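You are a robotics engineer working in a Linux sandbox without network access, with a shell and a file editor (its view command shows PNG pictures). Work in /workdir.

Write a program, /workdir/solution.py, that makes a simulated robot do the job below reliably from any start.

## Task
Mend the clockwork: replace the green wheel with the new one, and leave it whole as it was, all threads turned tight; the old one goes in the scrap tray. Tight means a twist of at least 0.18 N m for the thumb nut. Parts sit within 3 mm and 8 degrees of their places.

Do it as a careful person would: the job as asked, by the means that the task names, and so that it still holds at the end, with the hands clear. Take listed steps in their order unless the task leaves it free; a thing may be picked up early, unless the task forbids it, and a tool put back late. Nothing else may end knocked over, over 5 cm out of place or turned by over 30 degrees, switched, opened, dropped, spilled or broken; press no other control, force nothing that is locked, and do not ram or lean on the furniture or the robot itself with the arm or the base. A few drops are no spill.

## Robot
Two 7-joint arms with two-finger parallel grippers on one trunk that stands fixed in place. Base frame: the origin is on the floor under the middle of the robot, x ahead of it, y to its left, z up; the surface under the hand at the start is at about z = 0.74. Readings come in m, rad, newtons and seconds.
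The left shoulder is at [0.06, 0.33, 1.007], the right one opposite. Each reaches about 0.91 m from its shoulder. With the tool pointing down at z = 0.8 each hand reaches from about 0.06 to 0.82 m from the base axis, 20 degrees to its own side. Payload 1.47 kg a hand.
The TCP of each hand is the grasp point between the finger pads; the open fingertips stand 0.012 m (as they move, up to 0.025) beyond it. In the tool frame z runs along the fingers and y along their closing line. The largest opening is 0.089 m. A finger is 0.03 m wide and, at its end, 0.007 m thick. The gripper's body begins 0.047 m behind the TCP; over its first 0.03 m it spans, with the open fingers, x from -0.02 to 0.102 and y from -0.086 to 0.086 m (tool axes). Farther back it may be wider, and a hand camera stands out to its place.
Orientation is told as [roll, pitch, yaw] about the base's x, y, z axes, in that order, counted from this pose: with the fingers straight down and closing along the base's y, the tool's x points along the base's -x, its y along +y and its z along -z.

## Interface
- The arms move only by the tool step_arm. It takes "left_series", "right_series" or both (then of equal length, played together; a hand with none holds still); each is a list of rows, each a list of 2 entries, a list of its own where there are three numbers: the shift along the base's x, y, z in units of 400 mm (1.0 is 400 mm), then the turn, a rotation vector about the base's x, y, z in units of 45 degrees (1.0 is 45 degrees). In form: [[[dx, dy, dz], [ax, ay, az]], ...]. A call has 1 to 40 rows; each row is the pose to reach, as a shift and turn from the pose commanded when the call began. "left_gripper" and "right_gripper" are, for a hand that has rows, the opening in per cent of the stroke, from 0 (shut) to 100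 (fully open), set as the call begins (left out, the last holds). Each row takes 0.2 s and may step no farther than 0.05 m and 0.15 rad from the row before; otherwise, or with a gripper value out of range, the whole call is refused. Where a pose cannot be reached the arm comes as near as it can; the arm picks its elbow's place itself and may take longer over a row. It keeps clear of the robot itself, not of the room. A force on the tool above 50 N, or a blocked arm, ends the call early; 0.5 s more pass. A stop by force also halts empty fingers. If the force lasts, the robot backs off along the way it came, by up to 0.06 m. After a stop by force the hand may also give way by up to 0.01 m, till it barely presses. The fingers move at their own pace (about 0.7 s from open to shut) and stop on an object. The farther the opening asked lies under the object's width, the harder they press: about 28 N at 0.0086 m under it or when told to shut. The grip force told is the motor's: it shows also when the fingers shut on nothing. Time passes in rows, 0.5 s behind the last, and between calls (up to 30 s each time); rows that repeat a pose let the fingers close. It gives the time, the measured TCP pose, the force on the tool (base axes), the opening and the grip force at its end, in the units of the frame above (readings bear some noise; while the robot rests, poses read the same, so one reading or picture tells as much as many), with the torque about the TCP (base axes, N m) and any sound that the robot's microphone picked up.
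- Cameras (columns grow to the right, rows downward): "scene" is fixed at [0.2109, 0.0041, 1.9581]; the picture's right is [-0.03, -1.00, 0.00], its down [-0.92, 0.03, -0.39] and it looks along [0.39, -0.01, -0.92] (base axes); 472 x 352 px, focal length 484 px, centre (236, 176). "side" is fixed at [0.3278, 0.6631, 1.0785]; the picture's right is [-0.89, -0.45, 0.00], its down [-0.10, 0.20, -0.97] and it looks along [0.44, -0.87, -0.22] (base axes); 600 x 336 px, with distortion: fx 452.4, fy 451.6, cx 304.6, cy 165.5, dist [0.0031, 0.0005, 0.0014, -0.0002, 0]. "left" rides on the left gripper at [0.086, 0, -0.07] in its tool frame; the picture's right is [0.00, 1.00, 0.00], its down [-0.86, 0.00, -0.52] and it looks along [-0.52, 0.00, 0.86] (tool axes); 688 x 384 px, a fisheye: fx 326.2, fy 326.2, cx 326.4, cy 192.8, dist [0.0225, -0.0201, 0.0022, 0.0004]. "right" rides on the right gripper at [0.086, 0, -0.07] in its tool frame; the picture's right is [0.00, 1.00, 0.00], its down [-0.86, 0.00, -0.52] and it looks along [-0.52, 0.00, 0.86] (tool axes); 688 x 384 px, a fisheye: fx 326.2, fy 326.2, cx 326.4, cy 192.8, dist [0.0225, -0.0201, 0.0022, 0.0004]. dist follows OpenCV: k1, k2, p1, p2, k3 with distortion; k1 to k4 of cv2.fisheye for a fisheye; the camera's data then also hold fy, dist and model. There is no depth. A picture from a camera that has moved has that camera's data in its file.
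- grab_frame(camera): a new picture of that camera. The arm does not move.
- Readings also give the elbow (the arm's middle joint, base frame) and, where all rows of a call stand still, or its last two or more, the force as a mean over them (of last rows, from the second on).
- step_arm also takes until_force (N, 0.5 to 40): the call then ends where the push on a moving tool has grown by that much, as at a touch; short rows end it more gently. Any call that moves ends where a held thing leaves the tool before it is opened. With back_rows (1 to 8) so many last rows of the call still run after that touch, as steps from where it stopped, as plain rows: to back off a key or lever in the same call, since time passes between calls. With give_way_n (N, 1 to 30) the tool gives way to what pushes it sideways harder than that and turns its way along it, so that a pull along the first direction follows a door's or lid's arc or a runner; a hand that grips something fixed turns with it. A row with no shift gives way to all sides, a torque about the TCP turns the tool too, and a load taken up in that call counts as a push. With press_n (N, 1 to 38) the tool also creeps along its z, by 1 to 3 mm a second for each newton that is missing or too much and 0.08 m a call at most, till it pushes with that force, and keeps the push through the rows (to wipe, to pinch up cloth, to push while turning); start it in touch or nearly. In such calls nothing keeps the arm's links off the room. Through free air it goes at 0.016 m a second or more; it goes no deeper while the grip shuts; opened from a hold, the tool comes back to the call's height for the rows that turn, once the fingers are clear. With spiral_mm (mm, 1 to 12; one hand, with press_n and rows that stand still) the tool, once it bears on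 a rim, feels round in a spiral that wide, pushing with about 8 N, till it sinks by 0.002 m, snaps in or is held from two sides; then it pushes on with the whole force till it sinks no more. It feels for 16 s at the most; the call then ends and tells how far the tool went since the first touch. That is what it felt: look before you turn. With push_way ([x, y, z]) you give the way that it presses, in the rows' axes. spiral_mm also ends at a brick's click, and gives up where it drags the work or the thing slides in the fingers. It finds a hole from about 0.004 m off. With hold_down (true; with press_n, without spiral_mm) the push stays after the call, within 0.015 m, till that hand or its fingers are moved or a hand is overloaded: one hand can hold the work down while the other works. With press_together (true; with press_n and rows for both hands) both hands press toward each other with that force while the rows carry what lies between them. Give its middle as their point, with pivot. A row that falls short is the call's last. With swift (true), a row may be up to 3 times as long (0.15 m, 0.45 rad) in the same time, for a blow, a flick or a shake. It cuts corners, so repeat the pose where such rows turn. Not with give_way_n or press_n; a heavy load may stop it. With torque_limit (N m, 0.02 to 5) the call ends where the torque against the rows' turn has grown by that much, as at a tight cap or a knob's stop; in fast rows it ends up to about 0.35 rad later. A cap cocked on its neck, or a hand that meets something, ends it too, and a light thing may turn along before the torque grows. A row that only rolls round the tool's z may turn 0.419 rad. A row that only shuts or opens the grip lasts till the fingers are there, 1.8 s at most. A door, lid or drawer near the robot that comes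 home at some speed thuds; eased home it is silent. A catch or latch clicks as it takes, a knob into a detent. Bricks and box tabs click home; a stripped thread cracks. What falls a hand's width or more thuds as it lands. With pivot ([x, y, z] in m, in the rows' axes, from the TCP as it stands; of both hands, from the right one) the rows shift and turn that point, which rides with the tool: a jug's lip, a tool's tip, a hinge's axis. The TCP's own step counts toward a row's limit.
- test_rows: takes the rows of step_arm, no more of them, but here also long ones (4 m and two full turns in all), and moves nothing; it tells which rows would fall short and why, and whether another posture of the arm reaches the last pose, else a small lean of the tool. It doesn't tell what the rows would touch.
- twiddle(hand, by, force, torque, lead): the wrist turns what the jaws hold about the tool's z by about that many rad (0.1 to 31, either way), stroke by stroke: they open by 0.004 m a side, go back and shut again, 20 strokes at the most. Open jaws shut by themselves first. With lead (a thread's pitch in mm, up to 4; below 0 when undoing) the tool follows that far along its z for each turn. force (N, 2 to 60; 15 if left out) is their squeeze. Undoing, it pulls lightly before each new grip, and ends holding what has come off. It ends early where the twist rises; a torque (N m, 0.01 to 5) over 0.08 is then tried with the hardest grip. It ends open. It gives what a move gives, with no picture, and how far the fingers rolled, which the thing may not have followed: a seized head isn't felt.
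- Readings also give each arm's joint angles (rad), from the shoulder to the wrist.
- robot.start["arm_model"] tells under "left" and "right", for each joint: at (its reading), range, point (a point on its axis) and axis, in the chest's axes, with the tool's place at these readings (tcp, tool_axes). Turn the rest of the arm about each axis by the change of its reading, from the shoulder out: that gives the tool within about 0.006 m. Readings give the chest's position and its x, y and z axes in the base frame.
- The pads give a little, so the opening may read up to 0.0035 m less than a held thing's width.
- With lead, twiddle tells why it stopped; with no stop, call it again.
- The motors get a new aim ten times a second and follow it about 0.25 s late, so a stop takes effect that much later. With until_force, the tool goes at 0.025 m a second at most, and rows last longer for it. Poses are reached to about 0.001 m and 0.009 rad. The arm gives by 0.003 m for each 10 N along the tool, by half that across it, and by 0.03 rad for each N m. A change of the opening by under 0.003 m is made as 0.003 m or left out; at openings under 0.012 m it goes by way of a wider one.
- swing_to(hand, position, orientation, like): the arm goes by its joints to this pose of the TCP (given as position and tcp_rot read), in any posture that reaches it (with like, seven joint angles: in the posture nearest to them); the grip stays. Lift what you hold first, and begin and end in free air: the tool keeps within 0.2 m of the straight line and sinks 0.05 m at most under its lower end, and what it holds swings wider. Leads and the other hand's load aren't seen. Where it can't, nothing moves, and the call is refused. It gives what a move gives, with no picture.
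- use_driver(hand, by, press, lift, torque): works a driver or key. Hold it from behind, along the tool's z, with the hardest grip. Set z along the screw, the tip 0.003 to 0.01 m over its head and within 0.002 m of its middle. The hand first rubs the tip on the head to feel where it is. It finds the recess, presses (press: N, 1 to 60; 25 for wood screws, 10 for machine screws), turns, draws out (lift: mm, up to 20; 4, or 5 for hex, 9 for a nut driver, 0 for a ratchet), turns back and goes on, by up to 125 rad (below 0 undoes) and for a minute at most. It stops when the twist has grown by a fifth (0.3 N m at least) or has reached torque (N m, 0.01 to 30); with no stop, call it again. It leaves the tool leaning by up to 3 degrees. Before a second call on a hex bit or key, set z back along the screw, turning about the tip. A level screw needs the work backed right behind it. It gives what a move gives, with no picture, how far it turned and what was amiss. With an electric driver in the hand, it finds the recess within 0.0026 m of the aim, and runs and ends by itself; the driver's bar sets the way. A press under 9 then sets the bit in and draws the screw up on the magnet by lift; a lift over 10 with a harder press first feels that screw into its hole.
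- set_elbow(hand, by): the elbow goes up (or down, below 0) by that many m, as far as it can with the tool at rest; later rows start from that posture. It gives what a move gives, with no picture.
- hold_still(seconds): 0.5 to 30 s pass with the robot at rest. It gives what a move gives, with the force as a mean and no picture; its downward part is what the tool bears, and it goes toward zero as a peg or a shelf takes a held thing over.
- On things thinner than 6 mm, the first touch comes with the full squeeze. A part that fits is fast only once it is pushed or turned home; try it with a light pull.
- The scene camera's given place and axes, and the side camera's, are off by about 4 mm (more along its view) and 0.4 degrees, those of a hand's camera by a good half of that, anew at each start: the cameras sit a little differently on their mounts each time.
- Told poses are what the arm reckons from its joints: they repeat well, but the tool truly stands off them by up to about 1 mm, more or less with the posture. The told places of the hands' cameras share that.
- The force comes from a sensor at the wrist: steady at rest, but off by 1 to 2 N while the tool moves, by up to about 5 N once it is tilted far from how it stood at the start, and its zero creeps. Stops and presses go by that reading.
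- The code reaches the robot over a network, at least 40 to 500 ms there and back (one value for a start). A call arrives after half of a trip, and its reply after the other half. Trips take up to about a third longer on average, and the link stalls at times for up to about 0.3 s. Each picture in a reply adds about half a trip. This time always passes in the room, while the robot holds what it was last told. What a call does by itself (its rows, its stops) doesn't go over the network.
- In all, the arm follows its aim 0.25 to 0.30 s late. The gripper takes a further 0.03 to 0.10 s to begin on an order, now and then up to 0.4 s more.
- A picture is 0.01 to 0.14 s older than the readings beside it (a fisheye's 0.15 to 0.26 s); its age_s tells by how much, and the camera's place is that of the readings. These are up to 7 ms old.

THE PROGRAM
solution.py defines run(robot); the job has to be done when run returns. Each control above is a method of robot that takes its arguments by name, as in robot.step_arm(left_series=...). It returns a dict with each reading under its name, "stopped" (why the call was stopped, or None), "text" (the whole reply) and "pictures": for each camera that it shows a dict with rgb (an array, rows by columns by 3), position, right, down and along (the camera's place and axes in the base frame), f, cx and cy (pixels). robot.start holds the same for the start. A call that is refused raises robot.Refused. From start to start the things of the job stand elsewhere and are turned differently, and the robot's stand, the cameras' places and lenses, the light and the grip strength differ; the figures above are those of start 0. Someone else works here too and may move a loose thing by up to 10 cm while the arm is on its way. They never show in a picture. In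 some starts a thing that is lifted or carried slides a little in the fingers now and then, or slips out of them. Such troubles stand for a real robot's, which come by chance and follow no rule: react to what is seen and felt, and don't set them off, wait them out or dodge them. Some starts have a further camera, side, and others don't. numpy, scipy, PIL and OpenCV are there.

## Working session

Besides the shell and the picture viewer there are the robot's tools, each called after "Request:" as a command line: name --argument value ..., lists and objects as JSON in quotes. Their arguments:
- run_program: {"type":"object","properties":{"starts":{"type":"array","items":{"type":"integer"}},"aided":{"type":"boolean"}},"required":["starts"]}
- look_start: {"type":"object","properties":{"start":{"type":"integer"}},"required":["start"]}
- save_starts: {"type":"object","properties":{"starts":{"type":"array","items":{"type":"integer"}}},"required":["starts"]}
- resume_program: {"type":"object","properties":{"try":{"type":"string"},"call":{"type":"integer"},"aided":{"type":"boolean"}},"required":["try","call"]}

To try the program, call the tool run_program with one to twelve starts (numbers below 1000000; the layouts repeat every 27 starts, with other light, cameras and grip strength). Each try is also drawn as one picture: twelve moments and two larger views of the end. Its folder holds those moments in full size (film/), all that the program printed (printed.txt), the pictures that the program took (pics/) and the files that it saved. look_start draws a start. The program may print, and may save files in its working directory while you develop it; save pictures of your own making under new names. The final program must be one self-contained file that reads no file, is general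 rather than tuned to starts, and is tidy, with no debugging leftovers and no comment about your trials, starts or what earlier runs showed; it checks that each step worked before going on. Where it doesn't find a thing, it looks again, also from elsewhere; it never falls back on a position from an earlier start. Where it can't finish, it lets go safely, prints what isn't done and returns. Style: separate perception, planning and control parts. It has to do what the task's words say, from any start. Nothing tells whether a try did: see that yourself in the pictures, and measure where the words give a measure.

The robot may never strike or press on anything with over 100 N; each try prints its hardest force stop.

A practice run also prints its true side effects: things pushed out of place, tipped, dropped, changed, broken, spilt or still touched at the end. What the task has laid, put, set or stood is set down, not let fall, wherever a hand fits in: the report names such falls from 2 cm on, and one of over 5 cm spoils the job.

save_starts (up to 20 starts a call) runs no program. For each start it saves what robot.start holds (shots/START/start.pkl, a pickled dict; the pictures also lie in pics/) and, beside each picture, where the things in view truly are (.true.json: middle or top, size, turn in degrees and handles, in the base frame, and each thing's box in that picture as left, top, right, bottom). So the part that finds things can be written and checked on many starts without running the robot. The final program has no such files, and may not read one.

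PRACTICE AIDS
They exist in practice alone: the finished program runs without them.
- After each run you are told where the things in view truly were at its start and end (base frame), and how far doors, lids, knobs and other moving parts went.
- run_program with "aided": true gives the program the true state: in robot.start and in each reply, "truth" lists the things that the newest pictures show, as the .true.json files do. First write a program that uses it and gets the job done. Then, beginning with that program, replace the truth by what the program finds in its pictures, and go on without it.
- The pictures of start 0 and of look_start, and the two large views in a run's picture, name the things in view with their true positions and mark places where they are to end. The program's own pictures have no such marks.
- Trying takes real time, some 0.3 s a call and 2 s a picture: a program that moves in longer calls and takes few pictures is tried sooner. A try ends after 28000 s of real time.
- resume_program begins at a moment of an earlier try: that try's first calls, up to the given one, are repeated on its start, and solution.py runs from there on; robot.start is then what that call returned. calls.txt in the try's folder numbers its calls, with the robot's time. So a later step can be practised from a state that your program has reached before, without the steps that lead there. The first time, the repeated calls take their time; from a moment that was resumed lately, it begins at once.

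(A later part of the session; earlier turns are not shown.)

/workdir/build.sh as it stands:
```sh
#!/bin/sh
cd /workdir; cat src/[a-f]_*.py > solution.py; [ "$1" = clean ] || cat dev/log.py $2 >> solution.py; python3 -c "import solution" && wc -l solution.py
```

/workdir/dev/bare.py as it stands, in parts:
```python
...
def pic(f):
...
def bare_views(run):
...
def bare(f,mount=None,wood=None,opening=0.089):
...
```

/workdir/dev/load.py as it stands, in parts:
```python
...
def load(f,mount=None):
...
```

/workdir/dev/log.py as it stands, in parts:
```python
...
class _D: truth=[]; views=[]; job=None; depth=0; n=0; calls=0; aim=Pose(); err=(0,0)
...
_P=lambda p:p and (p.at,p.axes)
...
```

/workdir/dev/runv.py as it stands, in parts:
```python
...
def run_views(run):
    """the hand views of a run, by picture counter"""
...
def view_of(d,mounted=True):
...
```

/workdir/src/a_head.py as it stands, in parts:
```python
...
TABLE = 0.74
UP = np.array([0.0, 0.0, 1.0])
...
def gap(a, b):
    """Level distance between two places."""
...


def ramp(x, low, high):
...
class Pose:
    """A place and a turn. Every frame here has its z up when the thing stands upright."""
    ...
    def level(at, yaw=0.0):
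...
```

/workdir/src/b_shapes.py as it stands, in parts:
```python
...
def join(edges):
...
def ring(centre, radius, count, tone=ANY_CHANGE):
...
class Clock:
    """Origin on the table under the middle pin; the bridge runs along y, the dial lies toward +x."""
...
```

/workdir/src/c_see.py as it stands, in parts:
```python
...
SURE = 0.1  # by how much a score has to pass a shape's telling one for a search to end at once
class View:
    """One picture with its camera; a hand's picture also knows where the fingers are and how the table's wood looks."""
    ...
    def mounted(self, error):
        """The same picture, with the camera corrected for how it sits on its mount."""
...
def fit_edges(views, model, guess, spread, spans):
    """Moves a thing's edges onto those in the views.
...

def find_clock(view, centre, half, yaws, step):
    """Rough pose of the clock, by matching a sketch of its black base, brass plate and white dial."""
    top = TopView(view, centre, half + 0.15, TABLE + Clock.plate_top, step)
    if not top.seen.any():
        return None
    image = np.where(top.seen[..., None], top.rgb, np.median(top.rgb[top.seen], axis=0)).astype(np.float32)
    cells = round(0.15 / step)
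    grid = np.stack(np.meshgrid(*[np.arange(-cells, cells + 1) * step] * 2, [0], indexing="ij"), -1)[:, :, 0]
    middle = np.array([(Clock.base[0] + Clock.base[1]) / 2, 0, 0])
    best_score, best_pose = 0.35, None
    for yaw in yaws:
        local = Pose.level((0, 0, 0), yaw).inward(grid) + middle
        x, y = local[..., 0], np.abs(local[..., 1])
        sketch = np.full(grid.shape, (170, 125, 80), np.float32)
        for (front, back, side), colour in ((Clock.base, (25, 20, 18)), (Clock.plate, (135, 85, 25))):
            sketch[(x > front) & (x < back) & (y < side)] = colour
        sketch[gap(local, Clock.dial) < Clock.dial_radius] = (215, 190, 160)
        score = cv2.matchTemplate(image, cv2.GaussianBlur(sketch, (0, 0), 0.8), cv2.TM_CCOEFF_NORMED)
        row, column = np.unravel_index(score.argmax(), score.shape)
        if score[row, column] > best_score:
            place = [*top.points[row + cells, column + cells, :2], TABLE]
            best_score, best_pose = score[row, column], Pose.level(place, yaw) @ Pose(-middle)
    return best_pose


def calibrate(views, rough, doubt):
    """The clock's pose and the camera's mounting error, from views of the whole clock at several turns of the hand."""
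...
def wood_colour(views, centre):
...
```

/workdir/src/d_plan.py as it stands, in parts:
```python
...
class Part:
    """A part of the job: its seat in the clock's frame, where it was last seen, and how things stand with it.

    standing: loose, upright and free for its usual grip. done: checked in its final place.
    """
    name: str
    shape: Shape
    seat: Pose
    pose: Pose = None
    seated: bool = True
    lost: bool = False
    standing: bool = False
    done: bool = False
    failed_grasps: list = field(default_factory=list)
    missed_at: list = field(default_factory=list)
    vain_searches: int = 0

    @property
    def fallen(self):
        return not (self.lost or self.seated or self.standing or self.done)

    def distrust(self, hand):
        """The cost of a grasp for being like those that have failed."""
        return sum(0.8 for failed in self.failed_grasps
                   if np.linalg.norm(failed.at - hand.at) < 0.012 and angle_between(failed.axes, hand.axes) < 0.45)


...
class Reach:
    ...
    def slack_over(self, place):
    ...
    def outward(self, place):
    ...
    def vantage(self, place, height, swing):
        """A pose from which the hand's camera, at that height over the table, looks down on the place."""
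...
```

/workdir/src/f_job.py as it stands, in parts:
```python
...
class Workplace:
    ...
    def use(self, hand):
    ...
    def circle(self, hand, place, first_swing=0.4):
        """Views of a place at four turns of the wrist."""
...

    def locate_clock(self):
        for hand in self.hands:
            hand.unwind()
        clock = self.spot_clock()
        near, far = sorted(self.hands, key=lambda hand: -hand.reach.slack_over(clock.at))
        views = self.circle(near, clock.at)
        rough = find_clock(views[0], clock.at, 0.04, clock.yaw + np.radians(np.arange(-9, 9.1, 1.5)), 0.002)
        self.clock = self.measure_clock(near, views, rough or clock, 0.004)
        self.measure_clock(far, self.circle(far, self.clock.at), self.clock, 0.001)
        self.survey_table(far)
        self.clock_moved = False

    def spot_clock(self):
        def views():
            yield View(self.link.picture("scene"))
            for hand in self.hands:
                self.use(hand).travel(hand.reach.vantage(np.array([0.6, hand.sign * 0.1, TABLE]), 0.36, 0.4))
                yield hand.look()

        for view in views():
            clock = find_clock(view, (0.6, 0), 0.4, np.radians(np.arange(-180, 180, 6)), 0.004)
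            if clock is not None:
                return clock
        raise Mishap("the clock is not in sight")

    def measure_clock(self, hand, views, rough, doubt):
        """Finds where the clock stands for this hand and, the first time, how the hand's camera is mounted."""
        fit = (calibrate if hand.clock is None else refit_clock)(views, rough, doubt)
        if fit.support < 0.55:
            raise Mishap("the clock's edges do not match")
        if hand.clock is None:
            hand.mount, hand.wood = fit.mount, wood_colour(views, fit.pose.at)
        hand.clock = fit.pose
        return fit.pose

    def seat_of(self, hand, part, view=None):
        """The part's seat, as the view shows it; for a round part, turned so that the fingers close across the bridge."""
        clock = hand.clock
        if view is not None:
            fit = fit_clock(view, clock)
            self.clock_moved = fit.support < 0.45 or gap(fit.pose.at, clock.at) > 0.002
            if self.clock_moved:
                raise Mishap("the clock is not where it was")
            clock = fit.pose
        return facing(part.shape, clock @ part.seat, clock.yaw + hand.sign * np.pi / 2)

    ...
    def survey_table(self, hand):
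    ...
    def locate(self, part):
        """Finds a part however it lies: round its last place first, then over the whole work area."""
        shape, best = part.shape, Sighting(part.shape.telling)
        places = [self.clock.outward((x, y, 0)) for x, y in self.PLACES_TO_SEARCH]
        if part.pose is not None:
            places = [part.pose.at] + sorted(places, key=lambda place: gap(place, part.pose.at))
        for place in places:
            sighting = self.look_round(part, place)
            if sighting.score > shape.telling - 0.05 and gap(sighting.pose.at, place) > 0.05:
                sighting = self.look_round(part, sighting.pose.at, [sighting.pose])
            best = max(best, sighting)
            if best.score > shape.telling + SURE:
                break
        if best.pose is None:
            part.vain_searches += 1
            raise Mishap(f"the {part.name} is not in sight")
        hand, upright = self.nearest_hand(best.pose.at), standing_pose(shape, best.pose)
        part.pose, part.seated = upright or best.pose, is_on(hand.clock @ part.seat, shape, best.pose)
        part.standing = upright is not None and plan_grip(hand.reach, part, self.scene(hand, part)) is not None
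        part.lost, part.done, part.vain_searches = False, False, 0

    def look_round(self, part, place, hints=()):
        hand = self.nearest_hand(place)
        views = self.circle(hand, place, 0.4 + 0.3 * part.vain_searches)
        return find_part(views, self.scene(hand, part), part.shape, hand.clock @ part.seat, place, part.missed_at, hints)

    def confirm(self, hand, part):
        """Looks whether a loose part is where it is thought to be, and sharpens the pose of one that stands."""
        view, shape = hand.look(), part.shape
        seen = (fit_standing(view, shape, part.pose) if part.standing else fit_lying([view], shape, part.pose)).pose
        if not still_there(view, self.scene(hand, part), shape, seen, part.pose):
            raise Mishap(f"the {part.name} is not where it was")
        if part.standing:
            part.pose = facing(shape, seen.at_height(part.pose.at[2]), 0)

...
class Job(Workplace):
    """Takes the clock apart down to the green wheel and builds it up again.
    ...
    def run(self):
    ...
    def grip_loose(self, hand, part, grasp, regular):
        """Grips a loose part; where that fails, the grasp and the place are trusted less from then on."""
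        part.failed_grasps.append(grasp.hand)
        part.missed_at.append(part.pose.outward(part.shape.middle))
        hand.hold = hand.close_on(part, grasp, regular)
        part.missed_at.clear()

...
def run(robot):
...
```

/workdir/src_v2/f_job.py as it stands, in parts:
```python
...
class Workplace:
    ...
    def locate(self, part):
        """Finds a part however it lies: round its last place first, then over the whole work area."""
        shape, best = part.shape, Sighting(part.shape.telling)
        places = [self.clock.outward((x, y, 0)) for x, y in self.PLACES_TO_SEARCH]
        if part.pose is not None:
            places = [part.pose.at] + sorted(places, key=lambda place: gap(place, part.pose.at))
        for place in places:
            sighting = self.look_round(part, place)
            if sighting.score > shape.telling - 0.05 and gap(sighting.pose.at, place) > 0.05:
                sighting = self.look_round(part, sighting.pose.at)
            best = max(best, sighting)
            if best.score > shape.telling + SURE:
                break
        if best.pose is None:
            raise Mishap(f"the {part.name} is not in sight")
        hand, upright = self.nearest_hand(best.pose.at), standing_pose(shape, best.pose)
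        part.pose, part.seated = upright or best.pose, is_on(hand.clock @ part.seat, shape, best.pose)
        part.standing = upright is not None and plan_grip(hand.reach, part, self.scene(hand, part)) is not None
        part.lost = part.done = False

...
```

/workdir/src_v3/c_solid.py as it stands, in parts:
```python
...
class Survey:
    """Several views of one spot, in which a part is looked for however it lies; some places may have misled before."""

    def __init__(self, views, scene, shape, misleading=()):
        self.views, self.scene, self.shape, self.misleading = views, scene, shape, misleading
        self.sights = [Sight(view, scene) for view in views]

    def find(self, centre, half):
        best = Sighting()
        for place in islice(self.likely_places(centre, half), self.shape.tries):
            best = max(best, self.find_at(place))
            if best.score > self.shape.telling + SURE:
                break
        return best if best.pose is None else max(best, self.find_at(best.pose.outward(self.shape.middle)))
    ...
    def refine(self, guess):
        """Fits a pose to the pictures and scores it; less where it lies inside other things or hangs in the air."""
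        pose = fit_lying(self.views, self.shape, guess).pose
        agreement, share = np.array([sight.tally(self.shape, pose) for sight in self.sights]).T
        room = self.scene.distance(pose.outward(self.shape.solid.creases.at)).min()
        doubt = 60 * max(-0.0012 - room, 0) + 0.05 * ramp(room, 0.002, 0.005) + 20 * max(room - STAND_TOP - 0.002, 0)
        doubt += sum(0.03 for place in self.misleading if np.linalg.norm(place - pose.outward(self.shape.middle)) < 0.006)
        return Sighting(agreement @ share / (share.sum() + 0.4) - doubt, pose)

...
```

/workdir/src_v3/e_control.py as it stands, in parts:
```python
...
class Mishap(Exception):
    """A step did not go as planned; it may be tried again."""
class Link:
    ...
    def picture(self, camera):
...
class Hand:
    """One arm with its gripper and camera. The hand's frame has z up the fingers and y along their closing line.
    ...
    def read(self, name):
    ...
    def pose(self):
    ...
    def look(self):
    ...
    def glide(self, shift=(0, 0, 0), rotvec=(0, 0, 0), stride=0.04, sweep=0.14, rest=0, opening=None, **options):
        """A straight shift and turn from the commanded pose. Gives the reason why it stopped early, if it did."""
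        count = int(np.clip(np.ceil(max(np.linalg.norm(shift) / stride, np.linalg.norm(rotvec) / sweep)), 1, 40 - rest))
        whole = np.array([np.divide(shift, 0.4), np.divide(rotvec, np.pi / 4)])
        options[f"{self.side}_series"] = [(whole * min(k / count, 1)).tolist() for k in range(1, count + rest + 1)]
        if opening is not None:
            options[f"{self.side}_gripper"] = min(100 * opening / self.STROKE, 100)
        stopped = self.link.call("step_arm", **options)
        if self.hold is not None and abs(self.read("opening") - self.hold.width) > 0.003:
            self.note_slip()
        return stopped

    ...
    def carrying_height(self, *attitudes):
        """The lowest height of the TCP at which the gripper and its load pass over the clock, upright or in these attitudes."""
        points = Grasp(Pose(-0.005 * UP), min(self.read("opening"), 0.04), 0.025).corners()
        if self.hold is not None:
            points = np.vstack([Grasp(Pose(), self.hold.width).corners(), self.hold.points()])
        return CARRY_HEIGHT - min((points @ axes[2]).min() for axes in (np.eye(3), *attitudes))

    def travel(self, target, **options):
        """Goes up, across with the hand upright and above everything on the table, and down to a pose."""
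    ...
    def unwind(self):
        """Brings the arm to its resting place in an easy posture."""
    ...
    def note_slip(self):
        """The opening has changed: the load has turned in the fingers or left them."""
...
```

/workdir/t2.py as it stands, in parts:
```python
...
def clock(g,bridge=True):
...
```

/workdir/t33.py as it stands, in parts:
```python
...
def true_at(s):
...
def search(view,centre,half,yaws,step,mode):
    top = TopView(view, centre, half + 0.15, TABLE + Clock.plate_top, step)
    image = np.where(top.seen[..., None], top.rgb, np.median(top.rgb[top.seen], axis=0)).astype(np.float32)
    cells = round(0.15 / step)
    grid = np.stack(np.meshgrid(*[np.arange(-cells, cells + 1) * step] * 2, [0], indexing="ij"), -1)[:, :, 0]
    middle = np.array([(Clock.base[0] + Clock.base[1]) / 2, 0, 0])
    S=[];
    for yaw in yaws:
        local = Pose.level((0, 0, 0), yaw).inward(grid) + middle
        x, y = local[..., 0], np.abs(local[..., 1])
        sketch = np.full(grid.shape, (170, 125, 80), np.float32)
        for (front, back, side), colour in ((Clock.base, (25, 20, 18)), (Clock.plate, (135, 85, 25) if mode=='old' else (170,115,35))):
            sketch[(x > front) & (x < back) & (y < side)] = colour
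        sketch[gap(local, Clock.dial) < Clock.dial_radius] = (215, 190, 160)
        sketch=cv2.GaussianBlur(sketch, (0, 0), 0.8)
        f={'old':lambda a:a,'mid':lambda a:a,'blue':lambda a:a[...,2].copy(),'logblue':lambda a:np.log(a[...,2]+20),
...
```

```bash
cd /workdir && python3 - <<'E'
def sub(f,a,b):
    s=open(f).read(); assert s.count(a)==1,(f,a,s.count(a)); open(f,'w').write(s.replace(a,b))
# clock search
sub('src/c_see.py','''def find_clock(view, centre, half, yaws, step):''','''def relief(rgb, step):
    """A map of colours without its slow changes of brightness, so that glare and shade count for little."""
    light = np.log(rgb.astype(np.float32) + 20)
    return light - cv2.GaussianBlur(light, (0, 0), 0.04 / step)


def find_clock(view, centre, half, yaws, step):''')
sub('src/c_see.py',"image = np.where(top.seen[..., None], top.rgb, np.median(top.rgb[top.seen], axis=0)).astype(np.float32)","image = relief(np.where(top.seen[..., None], top.rgb, np.median(top.rgb[top.seen], axis=0)), step)")
sub('src/c_see.py',"(Clock.plate, (135, 85, 25))","(Clock.plate, (170, 115, 35))")
sub('src/c_see.py',"cv2.matchTemplate(image, cv2.GaussianBlur(sketch, (0, 0), 0.8), cv2.TM_CCOEFF_NORMED)","cv2.matchTemplate(image, relief(cv2.GaussianBlur(sketch, (0, 0), 0.8), step), cv2.TM_CCOEFF_NORMED)")
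s=open('src/f_job.py').read()
a=s.index("    def locate_clock(self):"); b=s.index("    def seat_of(self")
s=s[:a]+'''    def locate_clock(self):
        """Spots the clock from afar, by one camera after another, until both hands find it there from close by."""
        for hand in self.hands:
            hand.unwind()
        for view in self.overviews():
            guess = find_clock(view, (0.65, 0), 0.35, np.radians(np.arange(-180, 180, 6)), 0.004)
            if guess is None:
                continue
            near, far = sorted(self.hands, key=lambda hand: -hand.reach.slack_over(guess.at))
            views = self.circle(near, guess.at)
            rough = find_clock(views[0], guess.at, 0.04, guess.yaw + np.radians(np.arange(-9, 9.1, 1.5)), 0.002)
            if (self.measure_clock(near, views, rough or guess, 0.004)
                    and self.measure_clock(far, self.circle(far, near.clock.at), near.clock, 0.001)):
                self.clock, self.clock_moved = near.clock, False
                return self.survey_table(far)
        raise Mishap("the clock is not in sight")

    def overviews(self):
        yield View(self.link.picture("scene"))
        for swing, hand in product((0.4, 2.0), self.hands):
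            self.use(hand).travel(hand.reach.vantage(np.array([0.6, hand.sign * 0.1, TABLE]), 0.36, swing), opening=Hand.STROKE)
            yield hand.look()

    def measure_clock(self, hand, views, rough, doubt):
        """Finds where the clock stands for this hand and, the first time, how its camera is mounted. Says whether it matched."""
        fit = (calibrate if hand.clock is None else refit_clock)(views, rough, doubt)
        if fit.support < 0.5:
            return False
        if hand.clock is None:
            hand.mount, hand.wood = fit.mount, wood_colour(views, fit.pose.at)
        hand.clock = fit.pose
        return True

'''+s[b:]
open('src/f_job.py','w').write(s)
# doubts about sightings
sub('src/c_solid.py','''is looked for however it lies; some places may have misled before."""

    def __init__(self, views, scene, shape, misleading=()):
        self.views, self.scene, self.shape, self.misleading = views, scene, shape, misleading
''','''is looked for however it lies. doubt_at tells how unlikely a place is."""

    def __init__(self, views, scene, shape, doubt_at):
        self.views, self.scene, self.shape, self.doubt_at = views, scene, shape, doubt_at
''')
sub('src/c_solid.py','''        doubt += sum(0.03 for place in self.misleading if np.linalg.norm(place - pose.outward(self.shape.middle)) < 0.006)
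''','''        doubt += self.doubt_at(pose.outward(self.shape.middle))
''')
s=open('src/c_solid.py').read().replace("misleading","doubt_at"); open('src/c_solid.py','w').write(s)
sub('src/d_plan.py','''    vain_searches: int = 0
''','''    last_held_at: np.ndarray = None
    vain_searches: int = 0
''')
sub('src/d_plan.py','''    def distrust(self, hand):''','''    def note_miss(self):
        self.missed_at.append(self.pose.outward(self.shape.middle))

    def doubt_at(self, place):
        """How much less a sighting counts where the part was missed before, or far from where it was last held."""
        far = 0 if self.last_held_at is None else ramp(gap(place, self.last_held_at), 0.15, 0.4)
        return SURE * far + sum(0.03 for missed in self.missed_at if np.linalg.norm(missed - place) < 0.006)

    def distrust(self, hand):''')
sub('src/f_job.py',"place, part.missed_at, hints)","place, part.doubt_at, hints)")
sub('src/f_job.py',"        part.missed_at.append(part.pose.outward(part.shape.middle))\n","        part.note_miss()\n")
sub('src/f_job.py','''            raise Mishap(f"the {part.name} is not where it was")
        if part.standing:''','''            part.note_miss()
            raise Mishap(f"the {part.name} is not where it was")
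        if part.standing:''')
sub('src/f_job.py',"part.lost, part.done, part.vain_searches = False, False, 0","part.lost = part.done = False")
# slow carrying
sub('src/e_control.py','''        """A straight shift and turn from the commanded pose. Gives the reason why it stopped early, if it did."""
''','''        """A straight shift and turn from the commanded pose, slow with a load. Gives the reason why it stopped early, if it did."""
        if self.hold is not None:
            stride, sweep = min(stride, 0.008), min(sweep, 0.12)
''')
sub('src/e_control.py','''        if self.hold is not None and abs(self.read("opening") - self.hold.width) > 0.003:
            self.note_slip()
''','''        if self.hold is not None:
            self.hold.part.last_held_at = self.pose.at
            if abs(self.read("opening") - self.hold.width) > 0.003:
                self.note_slip()
''')
E
./build.sh clean; python3 dev/unused.py
cat > t34.py <<'E'
exec(open('t33.py').read().split('def marks')[0])
def work(run):
    s=int(run.split('start')[1]); t=true_at(s); fs=bare_views(run); v=View(pic('runs/%s/pics/003_scene.png'%run))
    g=find_clock(v,(0.65,0),0.35,np.radians(np.arange(-180,180,6)),0.004)
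    vs=[bare(f) for f in fs[:4]]; r=find_clock(vs[0], g.at, 0.04, g.yaw + np.radians(np.arange(-9, 9.1, 1.5)), 0.002)
    fit=calibrate(vs,r or g,0.004)
    h=bare(fs[8]); o=find_clock(h,(0.65,0),0.35,np.radians(np.arange(-180,180,6)),0.004)
    e=lambda p:(1e3*gap(p.at,t),abs(np.degrees(p.yaw))) if p else (-1,-1)
    return [s,*e(g),*e(r),*e(fit.pose),fit.support,*e(o)]
runs=[r.split('/')[1] for r in sorted(glob.glob('runs/019_*')+glob.glob('runs/02[01]_*')) if '1009' not in r]
with Pool(2) as P: R=np.array(P.map(work,runs))
print(len(R)); print('max',R.max(0)); print('min',R.min(0)); print(R[(R[:,-2]>25)|(R[:,-2]<0)|(R[:,3]<0)])
E
timeout 500 python3 t34.py
cat > dev/margins.py <<'E'
import re,glob,sys,numpy as np
P={'calib':r'calib.* q(\S+)','clock':r'v\d+ clock.* q(\S+)','held':r'held .*tilt\d q(\S+)','rise':r'rise [-\d.]+ q(\S+)','confirm':r'confirm True agree (\S+)'}
for k,p in P.items():
    V=sorted((float(m[1]),f.split('/')[-2]) for a in sys.argv[1:] for f in glob.glob('/workdir/runs/%s_*/printed.txt'%a) for l in open(f) if (m:=re.search(p,l)))
    print(k,len(V),V[:5])
E
python3 dev/margins.py 018 019 020
```

```text
1817 solution.py
never read: []
unused in flanks 231 {'eye'}
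unused in edges 379 {'eye'}
long lines []
['        print(f"Not done: {left}." if left else "The clockwork is mended.")', '            print(f"Could not {label} yet: {mishap}.")']
calib 52 [(0.85, '019_start19'), (0.91, '018_start16'), (0.92, '018_start17'), (0.92, '019_start1'), (0.92, '019_start3')]
clock 499 [(0.82, '019_start7'), (0.84, '018_start15'), (0.84, '019_start7'), (0.85, '018_start15'), (0.85, '019_start26')]
held 360 [(0.55, '020_start20'), (0.56, '020_start20'), (0.59, '020_start20'), (0.59, '020_start20'), (0.59, '020_start20')]
rise 269 [(0.54, '019_start18'), (0.56, '019_start3'), (0.57, '019_start2'), (0.57, '019_start2'), (0.59, '019_start6')]
confirm 304 [(0.44, '019_start2'), (0.44, '019_start2'), (0.45, '020_start13'), (0.47, '020_start12'), (0.47, '020_start20')]multiprocessing.pool.RemoteTraceback: 
"""
Traceback (most recent call last):
  File "/workdir/t34.py", line 3, in work
    s=int(run.split('start')[1]); t=true_at(s); fs=bare_views(run); v=View(pic('runs/%s/pics/003_scene.png'%run))
                                                                           ~~~^^^^^^^^^^^^^^^^^^^^^^^^^^^^^^^^^^
  File "<string>", line 4, in pic
FileNotFoundError: [Errno 2] No such file or directory: 'runs/019_start1/pics/003_scene.json'
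"""

The above exception was the direct cause of the following exception:

Traceback (most recent call last):
  File "/workdir/t34.py", line 11, in <module>
    with Pool(2) as P: R=np.array(P.map(work,runs))
                                  ~~~~~^^^^^^^^^^^
FileNotFoundError: [Errno 2] No such file or directory: 'runs/019_start1/pics/003_scene.json'
```

```bash
cd /workdir && sed -i "s#v=View(pic('runs/%s/pics/003_scene.png'%run))#v=View(pic(sorted(glob.glob('runs/%s/pics/00*_scene.png'%run))[1]))#" t34.py && timeout 500 python3 t34.py; for r in 019_start1 019_start2 020_start5; do ls runs/$r/pics/*.png | sed 's/.*\///' | sort -n | head -7 | tr '\n' ' '; echo; done
```

```text
31
max [1010.     15.56    0.      9.06    1.5     7.19    0.37    0.99   15.81    0.  ]
min [ 0.    1.41  0.    1.41  0.    0.14  0.01  0.33 -1.   -1.  ]
[[1007.      7.07    0.      1.41    0.      0.45    0.09    0.96   -1.     -1.  ]]
000_left.png 000_right.png 000_scene.png 000_side.png 004_scene.png 006_left.png 010_left.png 
000_left.png 000_right.png 000_scene.png 000_side.png 003_scene.png 005_right.png 009_right.png 
000_left.png 000_right.png 000_scene.png 000_side.png 003_scene.png 006_left.png 009_left.png 
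```

```bash
cd /workdir && sed -i 's/print(R\[(R\[:,-2\]>25).*/print(R[R[:,7]<0.8])/' t34.py && timeout 500 python3 t34.py; head -5 runs/019_start18/printed.txt | cut -c1-150; ls runs/019_start18/pics/*.png | sed 's/.*\///' | sort -n | head -14 | tr '\n' ' '
```

```text
31
max [1010.     15.56    0.      9.06    1.5     7.19    0.37    0.99   15.81    0.  ]
min [ 0.    1.41  0.    1.41  0.    0.14  0.01  0.33 -1.   -1.  ]
[[19.    5.83  0.    9.06  0.    7.19  0.27  0.33 13.04  0.  ]]
   0.0 #0 == find the clock
  15.8 #14   calib [555.26 104.98 740.01] -0.0064 q0.98 [ 3.47  0.92  1.54 -1.89  0.83 -0.39]
  36.3 #27   calib [554.85 105.28 740.01] -0.0050 q0.95 [-0.08 -0.15  1.94 -2.78  2.98  3.06]
  42.2 #30 == find the scrap tray
  42.2 #31   v11 tray [ 603.26 -117.02  740.  ] T[0.61, -0.12, 0.751] y-90 tilt0
000_left.png 000_right.png 000_scene.png 000_side.png 003_scene.png 005_left.png 009_left.png 012_left.png 016_left.png 021_right.png 025_right.png 028_right.png 032_right.png 036_right.png 
```

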